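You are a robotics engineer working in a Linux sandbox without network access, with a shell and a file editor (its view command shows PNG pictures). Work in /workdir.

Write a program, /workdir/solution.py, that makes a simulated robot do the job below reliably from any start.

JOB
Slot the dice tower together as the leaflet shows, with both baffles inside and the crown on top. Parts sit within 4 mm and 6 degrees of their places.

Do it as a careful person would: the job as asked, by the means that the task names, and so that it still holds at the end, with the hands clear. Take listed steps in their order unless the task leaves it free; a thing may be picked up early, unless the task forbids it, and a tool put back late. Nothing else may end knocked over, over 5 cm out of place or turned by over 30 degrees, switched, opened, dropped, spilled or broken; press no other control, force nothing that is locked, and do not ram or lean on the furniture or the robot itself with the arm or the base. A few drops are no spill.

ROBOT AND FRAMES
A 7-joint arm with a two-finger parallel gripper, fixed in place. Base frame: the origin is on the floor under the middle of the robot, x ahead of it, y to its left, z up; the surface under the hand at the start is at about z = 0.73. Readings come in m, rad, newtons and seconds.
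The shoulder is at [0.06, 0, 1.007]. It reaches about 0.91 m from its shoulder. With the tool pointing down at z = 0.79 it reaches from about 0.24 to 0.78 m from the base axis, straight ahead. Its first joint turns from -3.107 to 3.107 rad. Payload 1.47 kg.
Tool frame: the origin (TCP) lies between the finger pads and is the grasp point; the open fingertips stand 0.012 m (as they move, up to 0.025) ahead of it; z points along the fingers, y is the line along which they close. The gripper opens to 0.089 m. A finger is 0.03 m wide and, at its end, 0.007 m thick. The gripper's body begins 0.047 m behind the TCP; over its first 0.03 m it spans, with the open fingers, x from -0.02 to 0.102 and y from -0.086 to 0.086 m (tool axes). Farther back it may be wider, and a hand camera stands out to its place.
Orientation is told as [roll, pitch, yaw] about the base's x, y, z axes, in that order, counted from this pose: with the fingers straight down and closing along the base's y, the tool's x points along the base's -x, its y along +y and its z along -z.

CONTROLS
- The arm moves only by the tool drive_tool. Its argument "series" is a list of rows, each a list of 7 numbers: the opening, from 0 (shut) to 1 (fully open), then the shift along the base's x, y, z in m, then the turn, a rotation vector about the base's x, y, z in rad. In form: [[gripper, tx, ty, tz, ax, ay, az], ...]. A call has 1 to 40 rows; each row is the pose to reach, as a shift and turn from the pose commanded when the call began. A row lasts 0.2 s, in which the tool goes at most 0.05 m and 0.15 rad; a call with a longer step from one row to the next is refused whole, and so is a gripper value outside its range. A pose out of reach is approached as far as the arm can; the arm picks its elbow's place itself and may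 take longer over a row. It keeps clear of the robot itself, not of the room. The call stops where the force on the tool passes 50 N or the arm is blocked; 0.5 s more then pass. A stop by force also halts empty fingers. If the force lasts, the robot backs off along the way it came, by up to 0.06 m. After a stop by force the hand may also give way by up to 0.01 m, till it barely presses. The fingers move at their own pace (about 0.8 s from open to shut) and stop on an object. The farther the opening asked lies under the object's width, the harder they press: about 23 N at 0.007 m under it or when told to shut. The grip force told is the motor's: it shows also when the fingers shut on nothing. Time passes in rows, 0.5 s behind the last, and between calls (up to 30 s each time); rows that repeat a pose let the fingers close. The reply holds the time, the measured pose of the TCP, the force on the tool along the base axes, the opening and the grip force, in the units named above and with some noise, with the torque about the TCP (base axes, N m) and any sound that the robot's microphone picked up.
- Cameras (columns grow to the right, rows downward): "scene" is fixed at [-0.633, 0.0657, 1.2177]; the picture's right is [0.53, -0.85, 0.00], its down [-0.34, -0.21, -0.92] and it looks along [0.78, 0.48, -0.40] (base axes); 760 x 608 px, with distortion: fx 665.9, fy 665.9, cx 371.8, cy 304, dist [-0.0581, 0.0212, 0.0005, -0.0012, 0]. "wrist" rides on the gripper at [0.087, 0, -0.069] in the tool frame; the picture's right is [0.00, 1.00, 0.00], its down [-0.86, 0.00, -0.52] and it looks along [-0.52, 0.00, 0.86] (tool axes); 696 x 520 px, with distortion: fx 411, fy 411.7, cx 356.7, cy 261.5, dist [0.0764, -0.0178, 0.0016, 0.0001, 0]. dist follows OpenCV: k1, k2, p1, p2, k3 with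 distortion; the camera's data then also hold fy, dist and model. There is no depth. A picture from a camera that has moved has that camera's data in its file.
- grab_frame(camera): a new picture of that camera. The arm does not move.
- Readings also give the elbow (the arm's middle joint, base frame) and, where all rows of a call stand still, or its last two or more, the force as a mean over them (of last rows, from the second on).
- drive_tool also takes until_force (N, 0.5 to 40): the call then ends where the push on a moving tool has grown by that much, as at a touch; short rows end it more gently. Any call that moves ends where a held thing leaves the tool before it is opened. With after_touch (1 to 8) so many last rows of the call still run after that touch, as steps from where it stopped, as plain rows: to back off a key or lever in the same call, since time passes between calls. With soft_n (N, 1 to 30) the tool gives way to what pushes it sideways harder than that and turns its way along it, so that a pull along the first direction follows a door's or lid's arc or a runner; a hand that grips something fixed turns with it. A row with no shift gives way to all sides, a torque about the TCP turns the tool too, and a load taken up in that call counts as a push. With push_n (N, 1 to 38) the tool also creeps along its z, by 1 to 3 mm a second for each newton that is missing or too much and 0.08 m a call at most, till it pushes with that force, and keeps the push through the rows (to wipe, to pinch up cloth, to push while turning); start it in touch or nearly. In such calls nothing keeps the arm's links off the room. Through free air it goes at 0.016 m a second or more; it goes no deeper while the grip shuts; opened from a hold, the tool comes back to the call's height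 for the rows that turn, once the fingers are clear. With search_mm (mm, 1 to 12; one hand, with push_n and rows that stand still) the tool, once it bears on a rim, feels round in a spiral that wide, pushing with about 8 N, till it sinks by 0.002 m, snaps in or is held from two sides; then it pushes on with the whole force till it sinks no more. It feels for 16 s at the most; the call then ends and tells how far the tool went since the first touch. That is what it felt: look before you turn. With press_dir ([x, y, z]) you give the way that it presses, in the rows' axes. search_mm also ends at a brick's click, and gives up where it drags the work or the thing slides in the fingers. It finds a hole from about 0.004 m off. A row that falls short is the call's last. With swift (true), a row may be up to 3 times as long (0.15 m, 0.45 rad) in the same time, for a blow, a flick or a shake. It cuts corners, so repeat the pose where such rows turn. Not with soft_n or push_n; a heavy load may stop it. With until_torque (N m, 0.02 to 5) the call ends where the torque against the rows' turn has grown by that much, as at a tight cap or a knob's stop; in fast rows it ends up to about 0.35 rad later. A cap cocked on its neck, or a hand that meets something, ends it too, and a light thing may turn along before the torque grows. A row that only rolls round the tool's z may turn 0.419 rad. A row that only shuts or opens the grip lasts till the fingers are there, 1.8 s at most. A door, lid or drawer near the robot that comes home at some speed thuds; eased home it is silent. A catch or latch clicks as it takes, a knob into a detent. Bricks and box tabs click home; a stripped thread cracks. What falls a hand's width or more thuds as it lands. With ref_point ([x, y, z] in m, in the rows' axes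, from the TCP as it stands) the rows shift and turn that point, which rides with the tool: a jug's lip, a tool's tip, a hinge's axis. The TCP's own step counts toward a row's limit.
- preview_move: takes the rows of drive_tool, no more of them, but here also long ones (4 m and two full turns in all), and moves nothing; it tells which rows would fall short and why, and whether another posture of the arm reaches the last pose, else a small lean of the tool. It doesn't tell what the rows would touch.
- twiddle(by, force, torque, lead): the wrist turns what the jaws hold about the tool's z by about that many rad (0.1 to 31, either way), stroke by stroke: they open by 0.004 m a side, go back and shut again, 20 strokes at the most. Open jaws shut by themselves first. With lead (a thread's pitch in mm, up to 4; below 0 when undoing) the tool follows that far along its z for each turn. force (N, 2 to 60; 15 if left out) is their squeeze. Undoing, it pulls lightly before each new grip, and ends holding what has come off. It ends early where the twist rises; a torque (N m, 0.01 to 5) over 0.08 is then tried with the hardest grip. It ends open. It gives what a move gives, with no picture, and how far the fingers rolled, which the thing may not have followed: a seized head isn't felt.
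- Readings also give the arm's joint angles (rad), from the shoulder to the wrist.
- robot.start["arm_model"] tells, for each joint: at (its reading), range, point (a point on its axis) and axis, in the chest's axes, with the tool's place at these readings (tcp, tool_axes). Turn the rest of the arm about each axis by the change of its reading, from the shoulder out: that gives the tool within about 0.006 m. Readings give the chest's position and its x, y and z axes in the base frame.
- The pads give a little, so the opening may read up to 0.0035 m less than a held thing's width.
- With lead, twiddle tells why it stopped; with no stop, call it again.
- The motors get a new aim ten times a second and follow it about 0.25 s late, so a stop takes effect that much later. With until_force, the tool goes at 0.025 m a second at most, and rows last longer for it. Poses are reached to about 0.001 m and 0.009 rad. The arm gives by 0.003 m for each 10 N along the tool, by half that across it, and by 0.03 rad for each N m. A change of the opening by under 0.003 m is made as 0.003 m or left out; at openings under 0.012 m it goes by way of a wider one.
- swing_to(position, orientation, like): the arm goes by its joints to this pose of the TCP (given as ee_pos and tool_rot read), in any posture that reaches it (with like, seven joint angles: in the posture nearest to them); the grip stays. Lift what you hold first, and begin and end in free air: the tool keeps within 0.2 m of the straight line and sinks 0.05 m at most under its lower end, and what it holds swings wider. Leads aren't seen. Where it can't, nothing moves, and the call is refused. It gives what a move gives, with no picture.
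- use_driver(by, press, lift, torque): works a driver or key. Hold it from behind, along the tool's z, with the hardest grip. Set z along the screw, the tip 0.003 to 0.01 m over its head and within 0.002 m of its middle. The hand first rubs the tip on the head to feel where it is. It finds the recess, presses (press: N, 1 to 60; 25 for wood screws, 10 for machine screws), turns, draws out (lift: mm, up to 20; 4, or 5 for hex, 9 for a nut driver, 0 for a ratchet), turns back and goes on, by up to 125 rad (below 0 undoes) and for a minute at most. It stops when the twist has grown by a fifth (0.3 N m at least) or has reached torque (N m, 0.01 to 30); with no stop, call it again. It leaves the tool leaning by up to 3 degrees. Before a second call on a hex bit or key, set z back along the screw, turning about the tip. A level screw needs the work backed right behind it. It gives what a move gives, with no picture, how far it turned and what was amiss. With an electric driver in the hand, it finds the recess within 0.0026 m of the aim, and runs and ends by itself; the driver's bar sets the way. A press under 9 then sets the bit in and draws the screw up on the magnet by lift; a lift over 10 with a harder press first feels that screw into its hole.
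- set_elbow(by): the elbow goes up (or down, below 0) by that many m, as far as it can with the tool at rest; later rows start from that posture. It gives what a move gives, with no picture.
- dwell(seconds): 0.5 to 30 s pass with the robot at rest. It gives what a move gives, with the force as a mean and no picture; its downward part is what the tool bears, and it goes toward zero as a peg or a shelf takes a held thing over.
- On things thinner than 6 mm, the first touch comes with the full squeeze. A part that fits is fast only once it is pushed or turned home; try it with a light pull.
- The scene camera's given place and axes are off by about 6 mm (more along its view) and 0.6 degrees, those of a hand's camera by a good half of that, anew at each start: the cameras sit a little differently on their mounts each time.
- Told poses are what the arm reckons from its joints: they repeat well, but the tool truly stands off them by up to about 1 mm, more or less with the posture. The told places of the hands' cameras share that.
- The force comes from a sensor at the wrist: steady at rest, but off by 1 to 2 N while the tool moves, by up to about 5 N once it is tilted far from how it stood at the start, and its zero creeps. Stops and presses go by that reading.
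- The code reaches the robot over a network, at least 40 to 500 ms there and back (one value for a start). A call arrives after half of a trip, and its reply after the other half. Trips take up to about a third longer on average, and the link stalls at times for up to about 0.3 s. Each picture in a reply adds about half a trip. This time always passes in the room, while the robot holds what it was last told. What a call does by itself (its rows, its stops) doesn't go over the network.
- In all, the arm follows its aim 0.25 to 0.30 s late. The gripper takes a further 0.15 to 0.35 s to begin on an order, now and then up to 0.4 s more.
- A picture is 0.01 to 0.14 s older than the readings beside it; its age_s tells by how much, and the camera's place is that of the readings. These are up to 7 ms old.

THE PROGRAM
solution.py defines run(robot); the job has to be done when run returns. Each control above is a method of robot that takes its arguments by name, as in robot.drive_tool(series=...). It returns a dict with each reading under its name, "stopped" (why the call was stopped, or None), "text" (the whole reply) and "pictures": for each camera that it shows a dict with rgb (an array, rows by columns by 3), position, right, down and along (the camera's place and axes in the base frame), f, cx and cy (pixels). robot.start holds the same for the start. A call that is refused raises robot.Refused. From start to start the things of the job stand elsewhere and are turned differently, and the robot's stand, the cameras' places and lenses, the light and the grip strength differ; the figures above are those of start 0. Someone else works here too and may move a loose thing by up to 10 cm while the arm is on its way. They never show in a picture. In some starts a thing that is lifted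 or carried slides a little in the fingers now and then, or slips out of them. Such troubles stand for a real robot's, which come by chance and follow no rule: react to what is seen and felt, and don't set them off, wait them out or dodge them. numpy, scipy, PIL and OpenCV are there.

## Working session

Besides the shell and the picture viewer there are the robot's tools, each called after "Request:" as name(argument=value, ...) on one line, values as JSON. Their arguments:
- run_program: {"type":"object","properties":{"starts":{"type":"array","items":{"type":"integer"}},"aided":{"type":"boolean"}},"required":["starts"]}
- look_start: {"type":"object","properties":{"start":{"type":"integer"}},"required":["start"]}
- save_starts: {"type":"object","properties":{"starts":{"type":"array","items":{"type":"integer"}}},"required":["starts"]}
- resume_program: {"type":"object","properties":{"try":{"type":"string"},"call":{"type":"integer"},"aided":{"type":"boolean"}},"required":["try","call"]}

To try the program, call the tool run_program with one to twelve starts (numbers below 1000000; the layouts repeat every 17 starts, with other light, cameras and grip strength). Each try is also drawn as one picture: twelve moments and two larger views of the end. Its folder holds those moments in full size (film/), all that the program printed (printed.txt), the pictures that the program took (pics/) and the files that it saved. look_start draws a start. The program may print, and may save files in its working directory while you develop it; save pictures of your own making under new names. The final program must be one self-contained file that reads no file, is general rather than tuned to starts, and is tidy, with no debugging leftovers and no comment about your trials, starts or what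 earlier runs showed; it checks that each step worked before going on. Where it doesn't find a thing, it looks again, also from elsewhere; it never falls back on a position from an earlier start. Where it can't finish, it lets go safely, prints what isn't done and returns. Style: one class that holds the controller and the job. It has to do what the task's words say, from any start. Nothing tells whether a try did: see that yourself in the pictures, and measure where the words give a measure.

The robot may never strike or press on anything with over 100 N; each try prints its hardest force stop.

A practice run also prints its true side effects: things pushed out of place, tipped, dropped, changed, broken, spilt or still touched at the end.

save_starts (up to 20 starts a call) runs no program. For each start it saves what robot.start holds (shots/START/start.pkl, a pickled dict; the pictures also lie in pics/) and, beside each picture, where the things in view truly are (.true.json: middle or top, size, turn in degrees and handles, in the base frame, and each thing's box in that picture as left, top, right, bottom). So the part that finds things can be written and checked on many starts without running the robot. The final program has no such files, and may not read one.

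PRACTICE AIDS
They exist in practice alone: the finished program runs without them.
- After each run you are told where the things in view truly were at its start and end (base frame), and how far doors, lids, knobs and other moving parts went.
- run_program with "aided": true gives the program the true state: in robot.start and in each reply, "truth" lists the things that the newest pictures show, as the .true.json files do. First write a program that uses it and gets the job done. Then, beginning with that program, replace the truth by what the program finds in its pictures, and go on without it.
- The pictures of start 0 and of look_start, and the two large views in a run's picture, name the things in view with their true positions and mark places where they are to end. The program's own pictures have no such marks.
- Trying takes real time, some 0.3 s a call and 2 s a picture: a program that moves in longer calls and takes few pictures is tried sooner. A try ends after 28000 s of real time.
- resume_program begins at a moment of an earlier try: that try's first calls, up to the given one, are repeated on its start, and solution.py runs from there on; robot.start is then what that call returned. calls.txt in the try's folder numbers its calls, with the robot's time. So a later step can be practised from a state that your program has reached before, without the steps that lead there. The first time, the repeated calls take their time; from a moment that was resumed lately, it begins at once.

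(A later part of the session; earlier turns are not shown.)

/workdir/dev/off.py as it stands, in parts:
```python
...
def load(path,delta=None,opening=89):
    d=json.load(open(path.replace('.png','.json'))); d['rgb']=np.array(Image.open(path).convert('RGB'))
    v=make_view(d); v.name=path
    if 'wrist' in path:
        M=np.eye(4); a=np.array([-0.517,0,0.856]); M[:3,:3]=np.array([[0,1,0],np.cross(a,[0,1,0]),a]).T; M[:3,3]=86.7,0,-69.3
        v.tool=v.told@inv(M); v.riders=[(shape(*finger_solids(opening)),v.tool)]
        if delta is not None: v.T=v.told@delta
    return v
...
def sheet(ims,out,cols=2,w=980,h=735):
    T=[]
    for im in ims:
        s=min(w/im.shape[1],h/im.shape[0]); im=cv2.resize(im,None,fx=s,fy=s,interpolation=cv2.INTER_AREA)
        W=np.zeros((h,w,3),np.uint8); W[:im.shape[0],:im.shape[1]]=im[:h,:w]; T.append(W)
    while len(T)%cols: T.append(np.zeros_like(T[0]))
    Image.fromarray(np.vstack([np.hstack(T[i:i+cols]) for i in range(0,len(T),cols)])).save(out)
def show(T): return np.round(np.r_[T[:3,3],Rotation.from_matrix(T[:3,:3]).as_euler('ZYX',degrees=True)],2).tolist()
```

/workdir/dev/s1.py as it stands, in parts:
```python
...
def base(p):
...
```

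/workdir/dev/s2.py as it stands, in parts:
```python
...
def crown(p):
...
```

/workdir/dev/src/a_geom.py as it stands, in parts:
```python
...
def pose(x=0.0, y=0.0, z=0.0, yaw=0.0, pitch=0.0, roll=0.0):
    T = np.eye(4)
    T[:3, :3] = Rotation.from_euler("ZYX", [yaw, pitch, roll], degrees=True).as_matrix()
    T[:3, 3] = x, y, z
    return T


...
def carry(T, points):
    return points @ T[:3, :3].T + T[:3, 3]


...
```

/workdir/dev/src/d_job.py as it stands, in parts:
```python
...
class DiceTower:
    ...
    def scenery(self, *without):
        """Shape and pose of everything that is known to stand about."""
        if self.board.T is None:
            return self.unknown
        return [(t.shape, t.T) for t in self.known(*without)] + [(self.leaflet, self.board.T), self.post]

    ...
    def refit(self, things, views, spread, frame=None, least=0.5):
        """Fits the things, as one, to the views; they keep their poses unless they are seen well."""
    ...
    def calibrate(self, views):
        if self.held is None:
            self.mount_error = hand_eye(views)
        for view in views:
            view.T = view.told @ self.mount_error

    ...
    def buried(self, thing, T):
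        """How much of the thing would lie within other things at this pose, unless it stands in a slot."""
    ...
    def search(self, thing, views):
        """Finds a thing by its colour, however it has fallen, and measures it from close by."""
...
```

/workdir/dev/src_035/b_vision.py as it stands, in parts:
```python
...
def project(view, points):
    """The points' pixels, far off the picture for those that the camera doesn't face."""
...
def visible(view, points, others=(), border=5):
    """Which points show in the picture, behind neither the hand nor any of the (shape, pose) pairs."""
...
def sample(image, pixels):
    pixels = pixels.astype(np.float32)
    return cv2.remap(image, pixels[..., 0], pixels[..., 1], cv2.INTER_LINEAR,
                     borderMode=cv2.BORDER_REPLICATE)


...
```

Request:
run_program(starts=[85,86,87,88,89,90,91,92,93,94,95,96])

```text
start 85: the program ran to its end; ended at 907 s after 313 calls; force stops 0; side effects: none; picture: runs/036_start85/film.png
truly, at the start (base frame, m): dice tower base middle [-0.013, 0.594, 0.772], turned 89.0 degrees; slotted side wall middle [-0.186, 0.62, 0.844], turned 0.0 degrees; slotted side wall middle [0.244, 0.621, 0.844], turned 0.0 degrees; yellow baffle middle [-0.185, 0.438, 0.76], turned 0.0 degrees; yellow baffle middle [0.245, 0.439, 0.76], turned 0.0 degrees; blue end panel middle [-0.186, 0.55, 0.832], turned 0.0 degrees; red end panel middle [0.244, 0.551, 0.806], turned 0.0 degrees; tower crown middle [0.11, 0.357, 0.755], turned -122.0 degrees; green felt board middle [0.029, 0.54, 0.742], turned 0.0 degrees
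truly, at the end (base frame, m): dice tower base middle [0.045, 0.579, 0.772], turned 167.0 degrees; slotted side wall middle [0.089, 0.529, 0.856], turned 167.0 degrees; slotted side wall middle [0.107, 0.604, 0.856], turned 166.0 degrees; yellow baffle middle [0.087, 0.569, 0.839], turned 166.0 degrees; yellow baffle middle [0.11, 0.564, 0.887], turned 166.0 degrees; blue end panel middle [0.132, 0.558, 0.867], turned 166.0 degrees; red end panel middle [0.065, 0.575, 0.893], turned 166.0 degrees; tower crown middle [0.099, 0.568, 0.964], turned -13.0 degrees; green felt board middle [0.029, 0.54, 0.742], turned 0.0 degrees; dice tower leaflet middle [-0.043, 0.849, 0.863], turned 3.0 degrees
truly, parts that move: red mailer left inner wall turns from 90 (shut) to 0 (open) degrees: 0 at the start, 0 to 0 on the way, 0 at the end; red mailer left wall top turns from 90 (shut) to 0 (open) degrees: 0 at the start, 0 to 0 on the way, 0 at the end; red mailer left back ear turns from 90 (shut) to 0 (open) degrees: 0 at the start, 0 to 0 on the way, 0 at the end; red mailer left lid wing turns from 90 (shut) to 0 (open) degrees: 0 at the start, 0 to 0 on the way, 0 at the end; red mailer left outer wall turns from 90 (shut) to 0 (open) degrees: -0 at the start, -0 to -0 on the way, -0 at the end; red mailer left front ear turns from 90 (shut) to 0 (open) degrees: -0 at the start, -0 to -0 on the way, -0 at the end
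Setback: the base isn't where it was
The dice tower is complete.

start 86: the program ran to its end; ended at 748 s after 287 calls; force stops 0; side effects: none; picture: runs/036_start86/film.png
truly, at the start (base frame, m): dice tower base middle [0.065, 0.645, 0.772], turned 0.0 degrees; slotted side wall middle [-0.15, 0.669, 0.844], turned 0.0 degrees; slotted side wall middle [0.28, 0.672, 0.844], turned 0.0 degrees; yellow baffle middle [-0.149, 0.487, 0.76], turned 0.0 degrees; yellow baffle middle [0.281, 0.49, 0.76], turned 0.0 degrees; blue end panel middle [-0.15, 0.599, 0.832], turned 0.0 degrees; red end panel middle [0.28, 0.601, 0.806], turned 0.0 degrees; tower crown middle [0.002, 0.42, 0.755], turned -117.0 degrees; green felt board middle [0.065, 0.59, 0.742], turned 0.0 degrees; red mailer left inner wall middle [0.476, 0.502, 0.731], turned to 0.0 degrees (shut 90.0, open 0.0)
truly, at the end (base frame, m): dice tower base middle [0.069, 0.586, 0.772], turned 166.0 degrees; slotted side wall middle [0.113, 0.535, 0.856], turned 166.0 degrees; slotted side wall middle [0.132, 0.611, 0.856], turned 166.0 degrees; yellow baffle middle [0.111, 0.576, 0.839], turned 166.0 degrees; yellow baffle middle [0.134, 0.569, 0.887], turned 166.0 degrees; blue end panel middle [0.156, 0.564, 0.867], turned 166.0 degrees; red end panel middle [0.088, 0.58, 0.893], turned 166.0 degrees; tower crown middle [0.122, 0.573, 0.964], turned -14.0 degrees; green felt board middle [0.065, 0.59, 0.742], turned 0.0 degrees; blue card deck middle [0.458, 0.68, 0.739], turned 4.0 degrees; dice tower leaflet middle [0.003, 0.903, 0.863], turned 0.0 degrees
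truly, parts that move: red mailer left inner wall turns from 90 (shut) to 0 (open) degrees: 0 at the start, 0 to 0 on the way, 0 at the end; red mailer left wall top turns from 90 (shut) to 0 (open) degrees: 0 at the start, 0 to 0 on the way, 0 at the end; red mailer left lid wing turns from 90 (shut) to 0 (open) degrees: 0 at the start, 0 to 0 on the way, 0 at the end
The dice tower is complete.

start 87: the program ran to its end; ended at 940 s after 321 calls; force stops 0; side effects: none; picture: runs/036_start87/film.png
truly, at the start (base frame, m): dice tower base middle [0.008, 0.65, 0.772], turned 0.0 degrees; slotted side wall middle [-0.207, 0.675, 0.844], turned 0.0 degrees; slotted side wall middle [0.223, 0.675, 0.844], turned 0.0 degrees; yellow baffle middle [-0.207, 0.493, 0.76], turned 0.0 degrees; yellow baffle middle [0.223, 0.493, 0.76], turned 0.0 degrees; blue end panel middle [-0.207, 0.605, 0.832], turned 0.0 degrees; red end panel middle [0.223, 0.605, 0.806], turned 0.0 degrees; tower crown middle [0.073, 0.42, 0.755], turned 24.0 degrees; green felt board middle [0.008, 0.595, 0.742], turned 0.0 degrees
truly, at the end (base frame, m): dice tower base middle [0.026, 0.62, 0.772], turned -180.0 degrees; slotted side wall middle [0.081, 0.581, 0.856], turned -180.0 degrees; slotted side wall middle [0.081, 0.66, 0.856], turned -180.0 degrees; yellow baffle middle [0.069, 0.621, 0.839], turned -179.0 degrees; yellow baffle middle [0.093, 0.62, 0.887], turned -179.0 degrees; blue end panel middle [0.116, 0.62, 0.867], turned 0.0 degrees; red end panel middle [0.046, 0.62, 0.893], turned -180.0 degrees; tower crown middle [0.08, 0.621, 0.964], turned 0.0 degrees; green felt board middle [0.008, 0.595, 0.742], turned 0.0 degrees;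 blue card deck middle [0.408, 0.68, 0.739], turned 4.0 degrees; dice tower leaflet middle [0.0, 0.908, 0.863], turned -1.0 degrees
truly, parts that move: red mailer left inner wall turns from 90 (shut) to 0 (open) degrees: 0 at the start, 0 to 0 on the way, 0 at the end; red mailer left wall top turns from 90 (shut) to 0 (open) degrees: 0 at the start, 0 to 0 on the way, 0 at the end; red mailer left outer wall turns from 90 (shut) to 0 (open) degrees: -0 at the start, -0 to -0 on the way, -0 at the end; red mailer left lid wing turns from 90 (shut) to 0 (open) degrees: 0 at the start, 0 to 0 on the way, 0 at the end
Setback: the base isn't where it was
The dice tower is complete.

start 88: the program ran to its end; ended at 763 s after 305 calls; force stops 0; side effects: none; picture: runs/036_start88/film.png
truly, at the start (base frame, m): dice tower base middle [0.063, 0.535, 0.772], turned 0.0 degrees; slotted side wall middle [-0.152, 0.562, 0.844], turned 0.0 degrees; slotted side wall middle [0.278, 0.558, 0.844], turned 0.0 degrees; yellow baffle middle [-0.153, 0.38, 0.76], turned 0.0 degrees; yellow baffle middle [0.277, 0.376, 0.76], turned 0.0 degrees; blue end panel middle [-0.152, 0.492, 0.832], turned 0.0 degrees; red end panel middle [0.278, 0.488, 0.806], turned 0.0 degrees; tower crown middle [0.048, 0.34, 0.755], turned 9.0 degrees; red mailer left front ear middle [0.562, 0.311, 0.731], turned to -0.0 degrees (shut 90.0, open 0.0); red mailer left inner wall middle [0.477, 0.402, 0.731], turned to 0.0 degrees (shut 90.0, open 0.0); red mailer left wall top middle [0.513, 0.402, 0.731], turned to 0.0 degrees (shut 90.0, open 0.0); red mailer left outer wall middle [0.551, 0.402, 0.731], turned to -0.0 degrees (shut 90.0, open 0.0); red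 mailer front wall middle [0.683, 0.309, 0.731], turned to 0.0 degrees (shut 90.0, open 0.0); red mailer left back ear middle [0.562, 0.494, 0.731], turned to 0.0 degrees (shut 90.0, open 0.0); red mailer middle [0.683, 0.402, 0.731], turned 0.0 degrees; blue card deck middle [0.458, 0.58, 0.739], turned 4.0 degrees
truly, at the end (base frame, m): dice tower base middle [0.066, 0.534, 0.772], turned 166.0 degrees; slotted side wall middle [0.11, 0.483, 0.856], turned 165.0 degrees; slotted side wall middle [0.129, 0.559, 0.856], turned 166.0 degrees; yellow baffle middle [0.108, 0.524, 0.839], turned 166.0 degrees; yellow baffle middle [0.131, 0.518, 0.887], turned 166.0 degrees; blue end panel middle [0.153, 0.511, 0.867], turned 166.0 degrees; red end panel middle [0.086, 0.529, 0.893], turned 166.0 degrees; tower crown middle [0.12, 0.521, 0.964], turned -14.0 degrees; dice tower leaflet middle [0.142, 0.779, 0.863], turned -1.0 degrees; green felt board middle [0.063, 0.48, 0.742], turned 0.0 degrees; blue card deck middle [0.458, 0.58, 0.739], turned 4.0 degrees; red mailer left inner wall middle [0.477, 0.402, 0.731], turned to 0.0 degrees (shut 90.0, open 0.0)
truly, parts that move: red mailer left front ear turns from 90 (shut) to 0 (open) degrees: -0 at the start, -0 to -0 on the way, -0 at the end; red mailer left inner wall turns from 90 (shut) to 0 (open) degrees: 0 at the start, 0 to 0 on the way, 0 at the end; red mailer left wall top turns from 90 (shut) to 0 (open) degrees: 0 at the start, 0 to 0 on the way, 0 at the end; red mailer left outer wall turns from 90 (shut) to 0 (open) degrees: -0 at the start, -0 to -0 on the way, -0 at the end; red mailer front wall turns from 90 (shut) to 0 (open) degrees: 0 at the start, 0 to 0 on the way, 0 at the end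; red mailer left back ear turns from 90 (shut) to 0 (open) degrees: 0 at the start, 0 to 0 on the way, 0 at the end; red mailer left lid wing turns from 90 (shut) to 0 (open) degrees: 0 at the start, 0 to 0 on the way, 0 at the end; red mailer back wall turns from 90 (shut) to 0 (open) degrees: -0 at the start, -0 to -0 on the way, -0 at the end
The dice tower is complete.

start 89: the program ran to its end; ended at 752 s after 303 calls; force stops 0; side effects: none; picture: runs/036_start89/film.png
truly, at the start (base frame, m): dice tower base middle [0.076, 0.615, 0.772], turned -176.0 degrees; slotted side wall middle [-0.103, 0.574, 0.844], turned 4.0 degrees; slotted side wall middle [0.327, 0.601, 0.844], turned 4.0 degrees; yellow baffle middle [-0.091, 0.393, 0.76], turned 4.0 degrees; yellow baffle middle [0.338, 0.419, 0.76], turned 4.0 degrees; blue end panel middle [-0.098, 0.504, 0.832], turned 4.0 degrees; red end panel middle [0.331, 0.531, 0.806], turned 4.0 degrees; tower crown middle [0.209, 0.399, 0.755], turned 106.0 degrees; green felt board middle [0.117, 0.508, 0.742], turned 4.0 degrees
truly, at the end (base frame, m): dice tower base middle [0.11, 0.577, 0.772], turned 169.0 degrees; slotted side wall middle [0.156, 0.529, 0.856], turned 169.0 degrees; slotted side wall middle [0.171, 0.605, 0.856], turned 169.0 degrees; yellow baffle middle [0.152, 0.569, 0.839], turned 169.0 degrees; yellow baffle middle [0.176, 0.565, 0.887], turned 169.0 degrees; blue end panel middle [0.198, 0.56, 0.867], turned -11.0 degrees; red end panel middle [0.129, 0.573, 0.893], turned 169.0 degrees; tower crown middle [0.164, 0.567, 0.964], turned 169.0 degrees; green felt board middle [0.117, 0.508, 0.742], turned 4.0 degrees; dice tower leaflet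 middle [0.106, 0.833, 0.863], turned 3.0 degrees; blue card deck middle [0.508, 0.63, 0.739], turned 4.0 degrees; red mailer left inner wall middle [0.527, 0.452, 0.731], turned to 0.0 degrees (shut 90.0, open 0.0)
truly, parts that move: red mailer left inner wall turns from 90 (shut) to 0 (open) degrees: 0 at the start, 0 to 0 on the way, 0 at the end; red mailer left wall top turns from 90 (shut) to 0 (open) degrees: 0 at the start, 0 to 0 on the way, 0 at the end; red mailer left outer wall turns from 90 (shut) to 0 (open) degrees: -0 at the start, -0 to -0 on the way, -0 at the end; red mailer left back ear turns from 90 (shut) to 0 (open) degrees: 0 at the start, 0 to 0 on the way, 0 at the end; red mailer left lid wing turns from 90 (shut) to 0 (open) degrees: 0 at the start, 0 to 0 on the way, 0 at the end; red mailer left front ear turns from 90 (shut) to 0 (open) degrees: -0 at the start, -0 to -0 on the way, -0 at the end
The dice tower is complete.

start 90: the program ran to its end; ended at 714 s after 294 calls; force stops 0; side effects: none; picture: runs/036_start90/film.png
truly, at the start (base frame, m): dice tower base middle [0.057, 0.637, 0.772], turned 0.0 degrees; slotted side wall middle [-0.159, 0.661, 0.844], turned 0.0 degrees; slotted side wall middle [0.271, 0.664, 0.844], turned 0.0 degrees; yellow baffle middle [-0.157, 0.479, 0.76], turned 0.0 degrees; yellow baffle middle [0.273, 0.482, 0.76], turned 0.0 degrees; blue end panel middle [-0.158, 0.591, 0.832], turned 0.0 degrees; red end panel middle [0.272, 0.594, 0.806], turned 0.0 degrees; tower crown middle [0.019, 0.482, 0.755], turned 86.0 degrees; green felt board middle [0.057, 0.582, 0.742], turned 0.0 degrees
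truly, at the end (base frame, m): dice tower base middle [0.073, 0.607, 0.772], turned 166.0 degrees; slotted side wall middle [0.118, 0.556, 0.856], turned 166.0 degrees; slotted side wall middle [0.136, 0.631, 0.856], turned 166.0 degrees; yellow baffle middle [0.115, 0.596, 0.839], turned -14.0 degrees; yellow baffle middle [0.139, 0.591, 0.887], turned 166.0 degrees; blue end panel middle [0.161, 0.585, 0.867], turned -14.0 degrees; red end panel middle [0.093, 0.602, 0.893], turned 166.0 degrees; tower crown middle [0.126, 0.593, 0.964], turned 166.0 degrees; green felt board middle [0.057, 0.582, 0.742], turned 0.0 degrees; blue card deck middle [0.408, 0.68, 0.739], turned 4.0 degrees; red mailer left inner wall middle [0.427, 0.502, 0.731], turned to 0.0 degrees (shut 90.0, open 0.0); dice tower leaflet middle [-0.015, 0.898, 0.863], turned 2.0 degrees
truly, parts that move: red mailer left inner wall turns from 90 (shut) to 0 (open) degrees: 0 at the start, 0 to 0 on the way, 0 at the end; red mailer left wall top turns from 90 (shut) to 0 (open) degrees: 0 at the start, 0 to 0 on the way, 0 at the end; red mailer left outer wall turns from 90 (shut) to 0 (open) degrees: -0 at the start, -0 to -0 on the way, -0 at the end; red mailer left back ear turns from 90 (shut) to 0 (open) degrees: 0 at the start, 0 to 0 on the way, 0 at the end; red mailer left lid wing turns from 90 (shut) to 0 (open) degrees: 0 at the start, 0 to 0 on the way, 0 at the end; red mailer left front ear turns from 90 (shut) to 0 (open) degrees: -0 at the start, -0 to -0 on the way, -0 at the end
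The dice tower is complete.

start 91: the program ran to its end; ended at 931 s after 293 calls; force stops 0; side effects: none; picture: runs/036_start91/film.png
truly, at the start (base frame, m): dice tower base middle [0.053, 0.621, 0.772], turned 166.0 degrees; slotted side wall middle [-0.144, 0.616, 0.844], turned 0.0 degrees; slotted side wall middle [0.286, 0.619, 0.844], turned 0.0 degrees; yellow baffle middle [-0.142, 0.434, 0.76], turned 0.0 degrees; yellow baffle middle [0.288, 0.437, 0.76], turned 0.0 degrees; blue end panel middle [-0.143, 0.546, 0.832], turned 0.0 degrees; red end panel middle [0.287, 0.549, 0.806], turned 0.0 degrees; tower crown middle [0.146, 0.355, 0.755], turned 134.0 degrees; green felt board middle [0.072, 0.537, 0.742], turned 0.0 degrees
truly, at the end (base frame, m): dice tower base middle [0.069, 0.593, 0.772], turned 166.0 degrees; slotted side wall middle [0.113, 0.542, 0.856], turned 166.0 degrees; slotted side wall middle [0.131, 0.618, 0.856], turned 166.0 degrees; yellow baffle middle [0.039, 0.597, 0.767], turned 27.0 degrees; yellow baffle middle [0.134, 0.576, 0.887], turned 167.0 degrees; blue end panel middle [-0.143, 0.546, 0.832], turned 0.0 degrees; red end panel middle [0.287, 0.549, 0.806], turned 0.0 degrees; tower crown middle [0.146, 0.355, 0.755], turned 134.0 degrees; green felt board middle [0.072, 0.537, 0.742], turned 0.0 degrees; dice tower leaflet middle [0.13, 0.849, 0.863], turned -3.0 degrees
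truly, parts that move: red mailer left inner wall turns from 90 (shut) to 0 (open) degrees: 0 at the start, 0 to 0 on the way, 0 at the end; red mailer left wall top turns from 90 (shut) to 0 (open) degrees: 0 at the start, 0 to 0 on the way, 0 at the end; red mailer left outer wall turns from 90 (shut) to 0 (open) degrees: -0 at the start, -0 to -0 on the way, -0 at the end; red mailer left lid wing turns from 90 (shut) to 0 (open) degrees: 0 at the start, 0 to 0 on the way, 0 at the end; red mailer left back ear turns from 90 (shut) to 0 (open) degrees: 0 at the start, 0 to 0 on the way, 0 at the end; red mailer left front ear turns from 90 (shut) to 0 (open) degrees: -0 at the start, -0 to -0 on the way, -0 at the end
Setback: the lower baffle slipped out of the fingers
Setback: the lower baffle wasn't found
Setback: the lower baffle wasn't found
Setback: the lower baffle wasn't found
Setback: the lower baffle wasn't found
Setback: the lower baffle wasn't found
Not done: the lower baffle isn't set; the blue end panel isn't set; the red end panel isn't set; the crown isn't set

start 92: the program ran to its end; ended at 867 s after 314 calls; force stops 0; side effects: none; picture: runs/036_start92/film.png
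truly, at the start (base frame, m): dice tower base middle [0.076, 0.615, 0.772], turned 0.0 degrees; slotted side wall middle [-0.138, 0.642, 0.844], turned 0.0 degrees; slotted side wall middle [0.292, 0.638, 0.844], turned 0.0 degrees; yellow baffle middle [-0.14, 0.46, 0.76], turned 0.0 degrees; yellow baffle middle [0.29, 0.456, 0.76], turned 0.0 degrees; blue end panel middle [-0.139, 0.572, 0.832], turned 0.0 degrees; red end panel middle [0.291, 0.568, 0.806], turned 0.0 degrees; tower crown middle [0.121, 0.473, 0.755], turned -42.0 degrees; red mailer left inner wall middle [0.477, 0.502, 0.731], turned to 0.0 degrees (shut 90.0, open 0.0); red mailer left wall top middle [0.513, 0.502, 0.731], turned to 0.0 degrees (shut 90.0, open 0.0); red mailer left front ear middle [0.562, 0.411, 0.731], turned to -0.0 degrees (shut 90.0, open 0.0); red mailer left outer wall middle [0.551, 0.502, 0.731], turned to -0.0 degrees (shut 90.0, open 0.0)
truly, at the end (base frame, m): dice tower base middle [0.089, 0.599, 0.772], turned 166.0 degrees; slotted side wall middle [0.132, 0.548, 0.856], turned 166.0 degrees; slotted side wall middle [0.152, 0.624, 0.856], turned 166.0 degrees; yellow baffle middle [0.13, 0.588, 0.839], turned -14.0 degrees; yellow baffle middle [0.154, 0.583, 0.887], turned 166.0 degrees; blue end panel middle [0.175, 0.576, 0.867], turned 166.0 degrees; red end panel middle [0.108, 0.594, 0.893], turned 166.0 degrees; tower crown middle [0.142, 0.586, 0.964], turned 166.0 degrees; green felt board middle [0.076, 0.56, 0.742], turned 0.0 degrees; blue card deck middle [0.458, 0.68, 0.739], turned 4.0 degrees; red mailer left inner wall middle [0.477, 0.502, 0.731], turned to 0.0 degrees (shut 90.0, open 0.0); dice tower leaflet middle [0.014,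 0.879, 0.863], turned -5.0 degrees; red mailer left wall top middle [0.513, 0.502, 0.731], turned to 0.0 degrees (shut 90.0, open 0.0); red mailer left back ear middle [0.562, 0.594, 0.731], turned to 0.0 degrees (shut 90.0, open 0.0); red mailer left outer wall middle [0.551, 0.502, 0.731], turned to -0.0 degrees (shut 90.0, open 0.0)
truly, parts that move: red mailer left inner wall turns from 90 (shut) to 0 (open) degrees: 0 at the start, 0 to 0 on the way, 0 at the end; red mailer left wall top turns from 90 (shut) to 0 (open) degrees: 0 at the start, 0 to 0 on the way, 0 at the end; red mailer left front ear turns from 90 (shut) to 0 (open) degrees: -0 at the start, -0 to -0 on the way, -0 at the end; red mailer left outer wall turns from 90 (shut) to 0 (open) degrees: -0 at the start, -0 to -0 on the way, -0 at the end; red mailer left back ear turns from 90 (shut) to 0 (open) degrees: 0 at the start, 0 to 0 on the way, 0 at the end; red mailer left lid wing turns from 90 (shut) to 0 (open) degrees: 0 at the start, 0 to 0 on the way, 0 at the end; red mailer back wall turns from 90 (shut) to 0 (open) degrees: -0 at the start, -0 to -0 on the way, -0 at the end; red mailer front wall turns from 90 (shut) to 0 (open) degrees: 0 at the start, 0 to 0 on the way, 0 at the end
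Setback: the fingers didn't get the crown
The dice tower is complete.

start 93: the program ran to its end; ended at 808 s after 343 calls; force stops 0; side effects: none; picture: runs/036_start93/film.png
truly, at the start (base frame, m): dice tower base middle [0.083, 0.525, 0.772], turned 107.0 degrees; slotted side wall middle [-0.157, 0.575, 0.844], turned 0.0 degrees; slotted side wall middle [0.273, 0.575, 0.844], turned 0.0 degrees; yellow baffle middle [-0.157, 0.393, 0.76], turned 0.0 degrees; yellow baffle middle [0.273, 0.393, 0.76], turned 0.0 degrees; blue end panel middle [-0.157, 0.505, 0.832], turned 0.0 degrees; red end panel middle [0.273, 0.505, 0.806], turned 0.0 degrees; tower crown middle [0.063, 0.323, 0.755], turned 19.0 degrees; red mailer left inner wall middle [0.477, 0.402, 0.731], turned to 0.0 degrees (shut 90.0, open 0.0); red mailer left wall top middle [0.513, 0.402, 0.731], turned to 0.0 degrees (shut 90.0, open 0.0); blue card deck middle [0.458, 0.58, 0.739], turned 4.0 degrees; red mailer left outer wall middle [0.551, 0.402, 0.731], turned to -0.0 degrees (shut 90.0, open 0.0); red mailer left back ear middle [0.562, 0.494, 0.731], turned to 0.0 degrees (shut 90.0, open 0.0); green felt board middle [0.058, 0.495, 0.742], turned 0.0 degrees; red mailer left front ear middle [0.562, 0.311, 0.731], turned to -0.0 degrees (shut 90.0, open 0.0); red mailer left lid wing middle [0.571, 0.587, 0.731], turned to 0.0 degrees (shut 90.0, open 0.0)
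truly, at the end (base frame, m): dice tower base middle [0.074, 0.518, 0.772], turned 166.0 degrees; slotted side wall middle [0.118, 0.466, 0.856], turned 166.0 degrees; slotted side wall middle [0.137, 0.542, 0.856], turned 166.0 degrees; yellow baffle middle [0.116, 0.507, 0.839], turned 166.0 degrees; yellow baffle middle [0.139, 0.501, 0.887], turned 166.0 degrees; blue end panel middle [0.161, 0.496, 0.867], turned 166.0 degrees; red end panel middle [0.094, 0.512, 0.893], turned 166.0 degrees; tower crown middle [0.128, 0.504, 0.964], turned 166.0 degrees; green felt board middle [0.058, 0.495, 0.742], turned 0.0 degrees; dice tower leaflet middle [0.17, 0.807, 0.863], turned 1.0 degrees
truly, parts that move: red mailer left inner wall turns from 90 (shut) to 0 (open) degrees: 0 at the start, 0 to 0 on the way, 0 at the end; red mailer left wall top turns from 90 (shut) to 0 (open) degrees: 0 at the start, 0 to 0 on the way, 0 at the end; red mailer left outer wall turns from 90 (shut) to 0 (open) degrees: -0 at the start, -0 to -0 on the way, -0 at the end; red mailer left back ear turns from 90 (shut) to 0 (open) degrees: 0 at the start, 0 to 0 on the way, 0 at the end; red mailer left front ear turns from 90 (shut) to 0 (open) degrees: -0 at the start, -0 to -0 on the way, -0 at the end; red mailer left lid wing turns from 90 (shut) to 0 (open) degrees: 0 at the start, 0 to 0 on the way, 0 at the end; red mailer back wall turns from 90 (shut) to 0 (open) degrees: -0 at the start, -0 to -0 on the way, -0 at the end
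The dice tower is complete.

start 94: the program ran to its end; ended at 812 s after 296 calls; force stops 0; side effects: none; picture: runs/036_start94/film.png
truly, at the start (base frame, m): dice tower base middle [0.109, 0.551, 0.772], turned 1.0 degrees; slotted side wall middle [-0.107, 0.571, 0.844], turned 1.0 degrees; slotted side wall middle [0.323, 0.582, 0.844], turned 1.0 degrees; yellow baffle middle [-0.102, 0.389, 0.76], turned 1.0 degrees; yellow baffle middle [0.328, 0.4, 0.76], turned 1.0 degrees; blue end panel middle [-0.105, 0.501, 0.832], turned 1.0 degrees; red end panel middle [0.325, 0.512, 0.806], turned 1.0 degrees; tower crown middle [0.189, 0.377, 0.755], turned 166.0 degrees
truly, at the end (base frame, m): dice tower base middle [0.113, 0.552, 0.772], turned 169.0 degrees; slotted side wall middle [0.159, 0.503, 0.856], turned 169.0 degrees; slotted side wall middle [0.174, 0.58, 0.856], turned 169.0 degrees; yellow baffle middle [0.155, 0.544, 0.839], turned 169.0 degrees; yellow baffle middle [0.178, 0.539, 0.887], turned 169.0 degrees; blue end panel middle [0.201, 0.534, 0.867], turned 169.0 degrees; red end panel middle [0.132, 0.548, 0.893], turned 169.0 degrees; tower crown middle [0.167, 0.542, 0.964], turned 169.0 degrees; green felt board middle [0.11, 0.496, 0.742], turned 1.0 degrees; dice tower leaflet middle [0.071, 0.821, 0.863], turned 1.0 degrees; blue card deck middle [0.508, 0.63, 0.739], turned 4.0 degrees; red mailer left inner wall middle [0.527, 0.452, 0.731], turned to 0.0 degrees (shut 90.0, open 0.0); red mailer left wall top middle [0.563, 0.452, 0.731], turned to 0.0 degrees (shut 90.0, open 0.0)
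truly, parts that move: red mailer left inner wall turns from 90 (shut) to 0 (open) degrees: 0 at the start, 0 to 0 on the way, 0 at the end; red mailer left wall top turns from 90 (shut) to 0 (open) degrees: 0 at the start, 0 to 0 on the way, 0 at the end; red mailer left outer wall turns from 90 (shut) to 0 (open) degrees: -0 at the start, -0 to -0 on the way, -0 at the end; red mailer left front ear turns from 90 (shut) to 0 (open) degrees: -0 at the start, -0 to -0 on the way, -0 at the end; red mailer left back ear turns from 90 (shut) to 0 (open) degrees: 0 at the start, 0 to 0 on the way, 0 at the end; red mailer left lid wing turns from 90 (shut) to 0 (open) degrees: 0 at the start, 0 to 0 on the way, 0 at the end
The dice tower is complete.

start 95: the program ran to its end; ended at 673 s after 276 calls; force stops 0; side effects: none; picture: runs/036_start95/film.png
truly, at the start (base frame, m): dice tower base middle [0.43, 0.489, 0.772], turned -45.0 degrees; slotted side wall middle [0.296, 0.659, 0.844], turned -45.0 degrees; slotted side wall middle [0.6, 0.355, 0.844], turned -45.0 degrees; yellow baffle middle [0.167, 0.53, 0.76], turned -45.0 degrees; yellow baffle middle [0.471, 0.226, 0.76], turned -45.0 degrees; blue end panel middle [0.246, 0.61, 0.832], turned -45.0 degrees; red end panel middle [0.55, 0.305, 0.806], turned -45.0 degrees; tower crown middle [0.288, 0.29, 0.754], turned -145.0 degrees
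truly, at the end (base frame, m): dice tower base middle [0.378, 0.415, 0.772], turned -31.0 degrees; slotted side wall middle [0.35, 0.477, 0.856], turned -31.0 degrees; slotted side wall middle [0.31, 0.41, 0.856], turned -31.0 degrees; yellow baffle middle [0.32, 0.449, 0.887], turned 149.0 degrees; yellow baffle middle [0.34, 0.436, 0.839], turned -31.0 degrees; blue end panel middle [0.3, 0.461, 0.867], turned 149.0 degrees; red end panel middle [0.36, 0.425, 0.893], turned -31.0 degrees; tower crown middle [0.33, 0.442, 0.964], turned 149.0 degrees; green felt board middle [0.391, 0.45, 0.742], turned -45.0 degrees; dice tower leaflet middle [0.612, 0.677, 0.863], turned -47.0 degrees
truly, parts that move: red mailer left inner wall turns from 90 (shut) to 0 (open) degrees: 0 at the start, 0 to 0 on the way, 0 at the end; red mailer left wall top turns from 90 (shut) to 0 (open) degrees: 0 at the start, 0 to 0 on the way, 0 at the end; red mailer left lid wing turns from 90 (shut) to 0 (open) degrees: 0 at the start, 0 to 0 on the way, 0 at the end; red mailer left back ear turns from 90 (shut) to 0 (open) degrees: 0 at the start, 0 to 0 on the way, 0 at the end; red mailer left outer wall turns from 90 (shut) to 0 (open) degrees: -0 at the start, -0 to -0 on the way, -0 at the end; red mailer left front ear turns from 90 (shut) to 0 (open) degrees: -0 at the start, -0 to -0 on the way, -0 at the end
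The dice tower is complete.

start 96: the program ran to its end; ended at 1064 s after 415 calls; force stops 0; side effects: none; picture: runs/036_start96/film.png
truly, at the start (base frame, m): dice tower base middle [0.12, 0.534, 0.772], turned -2.0 degrees; slotted side wall middle [-0.093, 0.568, 0.844], turned -2.0 degrees; slotted side wall middle [0.336, 0.55, 0.844], turned -2.0 degrees; yellow baffle middle [-0.101, 0.386, 0.76], turned -2.0 degrees; yellow baffle middle [0.329, 0.368, 0.76], turned -2.0 degrees; blue end panel middle [-0.096, 0.498, 0.832], turned -2.0 degrees; red end panel middle [0.333, 0.48, 0.806], turned -2.0 degrees; tower crown middle [0.104, 0.319, 0.755], turned 100.0 degrees; green felt board middle [0.118, 0.479, 0.742], turned -2.0 degrees; dice tower leaflet middle [0.142, 0.808, 0.863], turned -3.0 degrees
truly, at the end (base frame, m): dice tower base middle [0.14, 0.534, 0.772], turned -17.0 degrees; slotted side wall middle [0.099, 0.587, 0.856], turned -17.0 degrees; slotted side wall middle [0.076, 0.512, 0.856], turned -17.0 degrees; yellow baffle middle [0.076, 0.552, 0.887], turned -16.0 degrees; yellow baffle middle [0.099, 0.546, 0.839], turned 164.0 degrees; blue end panel middle [0.054, 0.559, 0.867], turned -16.0 degrees; red end panel middle [0.121, 0.539, 0.893], turned 164.0 degrees; tower crown middle [0.087, 0.55, 0.964], turned -16.0 degrees; dice tower leaflet middle [0.142, 0.808, 0.863], turned -3.0 degrees; green felt board middle [0.119, 0.479, 0.742], turned -2.0 degrees; blue card deck middle [0.508, 0.58, 0.739], turned 4.0 degrees
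truly, parts that move: red mailer left inner wall turns from 90 (shut) to 0 (open) degrees: 0 at the start, 0 to 0 on the way, 0 at the end; red mailer left wall top turns from 90 (shut) to 0 (open) degrees: 0 at the start, 0 to 0 on the way, 0 at the end; red mailer left lid wing turns from 90 (shut) to 0 (open) degrees: 0 at the start, 0 to 0 on the way, 0 at the end; red mailer left back ear turns from 90 (shut) to 0 (open) degrees: 0 at the start, 0 to 0 on the way, 0 at the end; red mailer left outer wall turns from 90 (shut) to 0 (open) degrees: -0 at the start, -0 to -0 on the way, -0 at the end; red mailer left front ear turns from 90 (shut) to 0 (open) degrees: -0 at the start, -0 to -0 on the way, -0 at the end
Setback: the base isn't where it was
Setback: the crown slipped out of the fingers
Setback: the crown slipped out of the fingers
The dice tower is complete.
```

```bash
cd /workdir; cp -r dev/src dev/src_036; cp solution.py dev/solution_036.py; ls runs/036_start91/pics | grep png | tr '\n' ' ' | cut -c1-1800; echo; grep -n "left the tool" runs/036_start91/calls.txt | cut -c1-200; sed -n 165,200p runs/036_start91/calls.txt | cut -c1-100; cat dev/mont.py; cat dev/off.py
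```

```text
000_scene.png 000_wrist.png 002_scene.png 003_wrist.png 006_wrist.png 009_wrist.png 012_wrist.png 017_wrist.png 019_wrist.png 022_wrist.png 025_wrist.png 028_wrist.png 029_scene.png 033_wrist.png 041_wrist.png 042_scene.png 052_wrist.png 053_scene.png 055_wrist.png 056_scene.png 064_wrist.png 066_wrist.png 071_wrist.png 078_wrist.png 079_scene.png 083_wrist.png 084_scene.png 089_wrist.png 090_scene.png 101_wrist.png 103_wrist.png 109_wrist.png 116_wrist.png 117_scene.png 121_wrist.png 122_scene.png 126_wrist.png 127_scene.png 137_wrist.png 139_wrist.png 145_wrist.png 155_wrist.png 157_wrist.png 161_wrist.png 167_wrist.png 168_scene.png 171_wrist.png 172_scene.png 176_wrist.png 177_scene.png 189_wrist.png 191_wrist.png 197_wrist.png 203_wrist.png 205_scene.png 215_wrist.png 217_wrist.png 220_wrist.png 223_wrist.png 225_wrist.png 228_wrist.png 230_wrist.png 232_wrist.png 235_wrist.png 237_wrist.png 244_wrist.png 246_wrist.png 249_wrist.png 252_wrist.png 254_wrist.png 256_wrist.png 259_wrist.png 261_wrist.png 269_wrist.png 271_wrist.png 273_wrist.png 276_wrist.png 278_wrist.png 281_wrist.png 283_wrist.png 285_wrist.png 293_wrist.png 295_wrist.png 297_wrist.png 300_wrist.png 303_wrist.png 305_wrist.png 307_wrist.png 309_wrist.png 317_wrist.png 319_wrist.png 321_wrist.png 324_wrist.png 326_wrist.png 329_wrist.png 331_wrist.png 333_wrist.png 

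165 429.4 s drive_tool
166 429.7 s grab_frame
167 431.1 s drive_tool
168 434.3 s drive_tool
169 436.2 s drive_tool
170 438.2 s drive_tool
171 440.9 s drive_tool
172 441.1 s grab_frame
173 441.5 s grab_frame
174 455.4 s drive_tool
175 461.6 s drive_tool
176 463.3 s dwell
177 465.2 s drive_tool
178 469.5 s drive_tool
179 471.2 s swing_to
180 473.5 s drive_tool
181 479.6 s drive_tool
182 479.9 s grab_frame
183 486.5 s drive_tool
184 486.8 s grab_frame
185 494.6 s drive_tool
186 494.8 s grab_frame
187 500.8 s drive_tool
188 506.6 s drive_tool
189 506.8 s grab_frame
190 509.4 s drive_tool
191 509.7 s grab_frame
192 521.2 s drive_tool
193 521.4 s grab_frame
194 531.5 s drive_tool
195 531.7 s grab_frame
196 538.2 s drive_tool
197 538.4 s grab_frame
198 555.3 s drive_tool
199 555.5 s grab_frame
200 558.8 s drive_tool
import sys
from PIL import Image, ImageDraw
def mont(files,out,cols=3,scale=1.0):
    ims=[Image.open(f).convert('RGB') for f in files]
    w=int(max(i.width for i in ims)*scale); h=int(max(i.height for i in ims)*scale)
    W=Image.new('RGB',(cols*w,((len(ims)+cols-1)//cols)*h))
    for k,(i,f) in enumerate(zip(ims,files)):
        i=i.resize((int(i.width*scale),int(i.height*scale)),Image.LANCZOS)
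        ImageDraw.Draw(i).text((4,4),f.split('/')[-1],fill=(255,255,0))
        W.paste(i,((k%cols)*w,(k//cols)*h))
    W.save(out)
if __name__=='__main__':
    mont(sys.argv[4:],sys.argv[1],int(sys.argv[2]),float(sys.argv[3]))
import sys, json, glob, time, numpy as np, cv2
from PIL import Image
G={}
for f in ('a_geom','b_vision','c_arm'): exec(compile(open(f'/workdir/dev/src/{f}.py').read(),f,'exec'),globals())
def load(path,delta=None,opening=89):
    d=json.load(open(path.replace('.png','.json'))); d['rgb']=np.array(Image.open(path).convert('RGB'))
    v=make_view(d); v.name=path
    if 'wrist' in path:
        M=np.eye(4); a=np.array([-0.517,0,0.856]); M[:3,:3]=np.array([[0,1,0],np.cross(a,[0,1,0]),a]).T; M[:3,3]=86.7,0,-69.3
        v.tool=v.told@inv(M); v.riders=[(shape(*finger_solids(opening)),v.tool)]
        if delta is not None: v.T=v.told@delta
    return v
def overlay(v,parts,others=(),sc=2,crop=False,gamma=0.75):
    im=cv2.resize((255*(v.rgb/255.)**gamma).astype(np.uint8),None,fx=sc,fy=sc,interpolation=cv2.INTER_CUBIC)
    bl=[*parts,*others]; U=[]
    for f,T in parts:
        P=carry(T,f.points); uv=project(v,P[visible(v,P,bl)]); U.append(uv)
        for u in uv: cv2.circle(im,(int((u[0]+.5)*sc),int((u[1]+.5)*sc)),1,(0,255,255),-1)
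    U=np.vstack(U)
    if crop and len(U):
        lo=(U.min(0)*sc-40).clip(0).astype(int); hi=(U.max(0)*sc+40).astype(int); im=im[lo[1]:hi[1],lo[0]:hi[0]]
    return im
def sheet(ims,out,cols=2,w=980,h=735):
    T=[]
    for im in ims:
        s=min(w/im.shape[1],h/im.shape[0]); im=cv2.resize(im,None,fx=s,fy=s,interpolation=cv2.INTER_AREA)
        W=np.zeros((h,w,3),np.uint8); W[:im.shape[0],:im.shape[1]]=im[:h,:w]; T.append(W)
    while len(T)%cols: T.append(np.zeros_like(T[0]))
    Image.fromarray(np.vstack([np.hstack(T[i:i+cols]) for i in range(0,len(T),cols)])).save(out)
def show(T): return np.round(np.r_[T[:3,3],Rotation.from_matrix(T[:3,:3]).as_euler('ZYX',degrees=True)],2).tolist()
```

```bash
cd /workdir/runs/036_start91/pics; python3 /workdir/dev/mont.py /workdir/pics/a.png 4 0.62 215_wrist.png 217_wrist.png 220_wrist.png 223_wrist.png 225_wrist.png 228_wrist.png 230_wrist.png 232_wrist.png 235_wrist.png 237_wrist.png 259_wrist.png 261_wrist.png
```

```text
(no output)
```

View /workdir/pics/a.png

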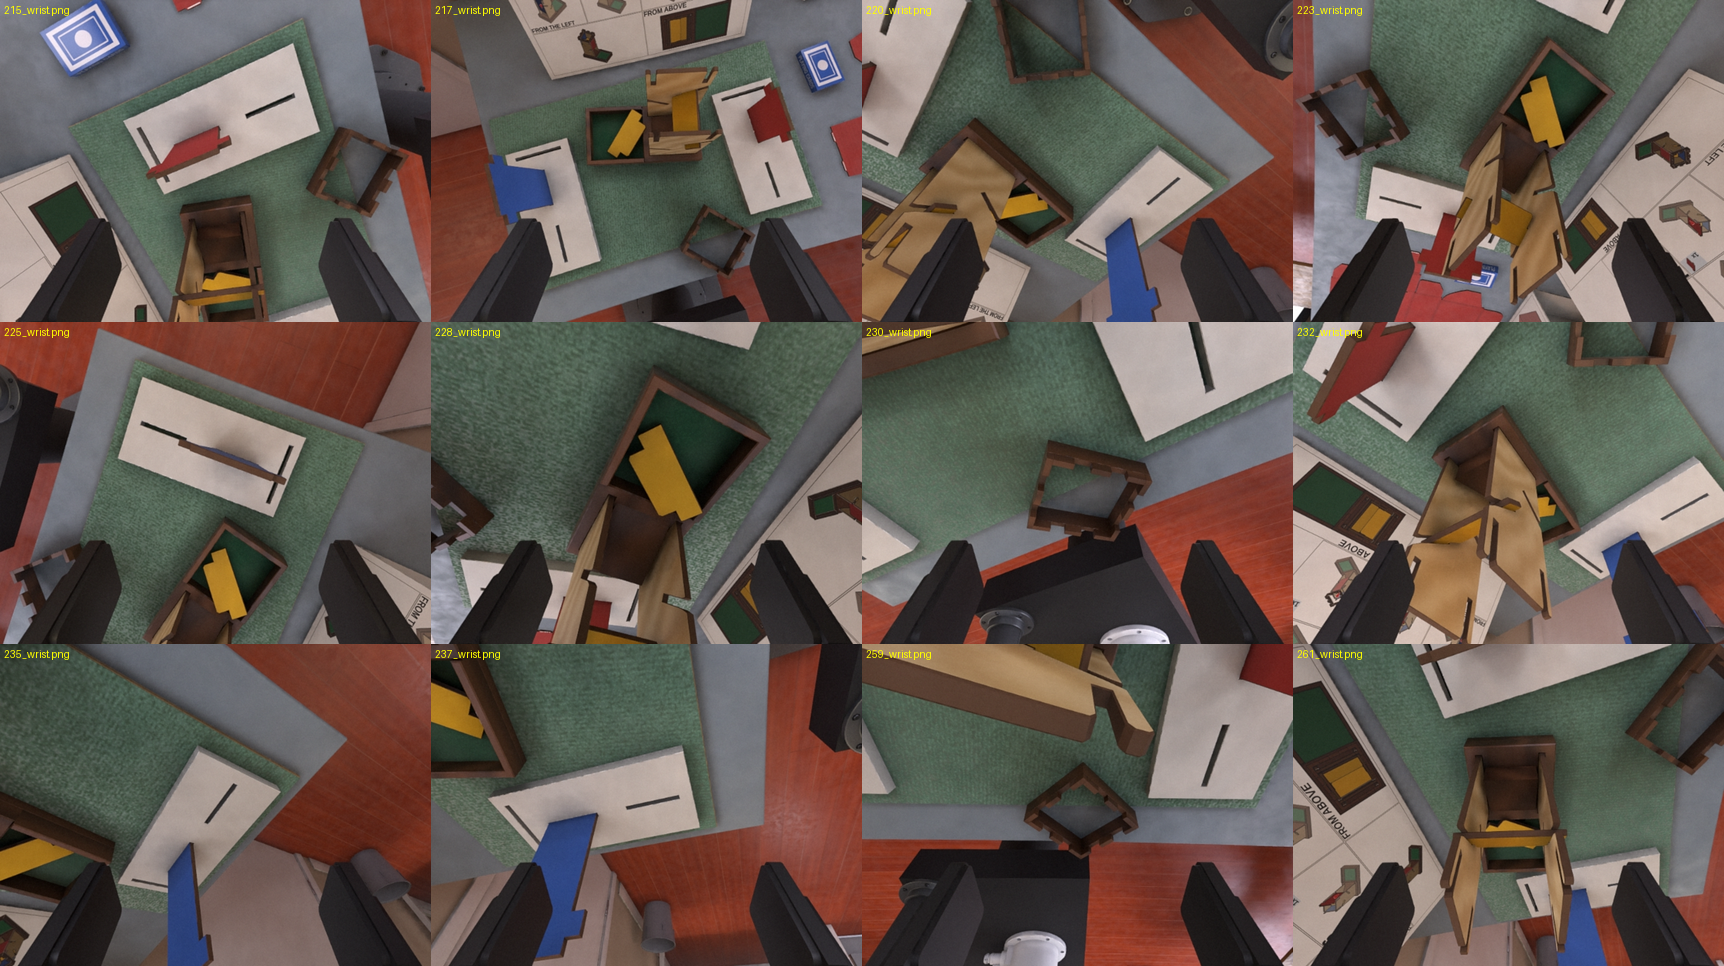

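```bash
cd /workdir/dev; cat > u3.py <<'E'
exec(open('/workdir/dev/off.py').read())
exec(compile(open('/workdir/dev/src/d_job.py').read(),'d','exec'),globals())
import pickle
class B0:
    start=pickle.load(open('/workdir/shots/0/start.pkl','rb'))
def setup(nums,run='036_start91'):
    j=DiceTower(B0()); V=[load(f'/workdir/runs/{run}/pics/{n:03d}_wrist.png') for n in nums]
    j.calibrate(V)
    j.board.T=pose(72,537,739,0.4); j.base.T=j.tower=pose(69,593,739,166); j.crown.T=pose(146,355,739,134)
    for i,p in enumerate(j.plates):
        p.placed=i<3; p.T=j.base.T@p.seat if p.placed else j.board.T@p.home
    j.refit([j.board],V,(2,2,2,.05,.05,.4),least=.3); j.refit([j.base,*j.placed],V,(2,2,2,.05,.05,1)); j.refit([j.crown],V,(2,2,2,2,2,2))
    racks = carry(j.board.T, np.array([[[x, y, 16] for x in (-175, 175) for y in range(-140, 60, 10)]]))
    j.rack_colour=np.median(np.vstack([sample(v.rgb, project(v, racks))[0][visible(v, racks[0], j.scenery())] for v in V]),axis=0)
    j.parts[3].T=None
    return j,V
if __name__=='__main__':
    j,V=setup([215,217,220,223,225,228,230,232]); thing=j.parts[3]; print(j.rack_colour)
    _lp=likely_poses; M=[]
    def likely_poses(form,views,masks,board,count):
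        M.extend(masks); r=_lp(form,views,masks,board,count)
        for m,T in r: print(round(m,2),show(T@pose(z=-21)))
        return r
    _f=fit
    def fit(*a,**k):
        r=_f(*a,**k); T=r.motion@a[0][0][1]; print('   fit %.2f n%d bur %.2f'%(r.share,r.count,j.buried(thing,T)),show(T@pose(z=-21))); return r
    j.examine=lambda *a:True
    print(j.search(thing,V))
    sheet([np.dstack([((m+1)*127).astype(np.uint8)]*3) for m in M],'/workdir/pics/a.png',4,430,322)
E
python3 u3.py
```

```text
[189. 174. 168.]
0.87 [64.88, 614.78, 745.47, 73.09, -1.3, 166.57]
0.84 [63.5, 619.8, 746.29, -97.37, -0.33, 174.82]
0.84 [45.19, 607.4, 749.34, 43.0, -38.2, -72.74]
0.83 [46.28, 610.72, 755.43, 28.63, -48.84, -67.44]
0.83 [52.83, 613.95, 746.1, 63.63, -1.73, 169.47]
0.83 [58.35, 609.65, 746.38, 71.64, 0.07, -172.01]
0.83 [57.18, 617.15, 745.98, -98.01, -0.11, -168.05]
0.82 [57.3, 624.22, 746.05, -131.38, -0.05, 174.1]
0.82 [23.09, 582.52, 745.78, 172.89, -1.74, 164.04]
0.82 [54.2, 633.17, 746.3, 28.14, -1.88, 176.83]
   fit 0.34 n316 bur 0.00 [71.86, 610.81, 749.41, 75.4, -2.19, 169.17]
   fit 0.37 n380 bur 0.73 [74.11, 614.9, 750.79, 76.41, 0.94, 167.56]
   fit 0.29 n447 bur 0.00 [67.93, 618.84, 751.29, -100.64, -1.6, 173.48]
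   fit 0.29 n401 bur 0.00 [68.99, 617.08, 752.59, -99.65, -4.12, 174.16]
   fit 0.45 n362 bur 0.49 [44.29, 603.58, 751.05, 41.16, -37.48, -71.1]
   fit 0.48 n371 bur 0.46 [43.34, 602.79, 752.19, 41.08, -35.44, -70.52]
   fit 0.37 n431 bur 0.48 [44.91, 608.84, 750.1, 33.37, -48.82, -70.79]
   fit 0.40 n375 bur 0.51 [45.69, 608.19, 748.37, 35.73, -47.53, -72.48]
   fit 0.20 n362 bur 0.00 [63.0, 608.32, 745.75, 66.43, -0.86, 173.27]
   fit 0.37 n367 bur 0.00 [71.07, 604.6, 750.19, 66.09, -1.28, 176.42]
   fit 0.32 n394 bur 0.00 [64.21, 610.34, 749.68, 73.9, 1.22, -170.33]
   fit 0.30 n469 bur 0.61 [70.37, 617.33, 753.34, 75.92, 3.55, -169.0]
   fit 0.28 n312 bur 0.00 [67.03, 612.25, 748.42, -96.04, 0.57, -171.68]
   fit 0.28 n361 bur 0.00 [73.55, 617.41, 751.98, -96.22, -0.5, -174.19]
   fit 0.10 n278 bur 0.00 [62.79, 618.96, 742.99, -130.51, 0.83, 171.2]
   fit 0.19 n230 bur 0.00 [65.47, 613.33, 742.88, -128.35, 1.51, 169.35]
   fit 0.29 n392 bur 0.78 [23.5, 576.02, 739.35, 171.34, -3.5, 160.93]
   fit 0.38 n265 bur 0.81 [22.97, 567.56, 738.27, 169.14, -3.92, 158.37]
   fit 0.26 n394 bur 0.00 [50.06, 634.75, 747.1, 31.25, -2.21, 175.96]
   fit 0.31 n430 bur 0.00 [49.18, 635.55, 750.05, 38.28, -2.68, 175.18]
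False
```

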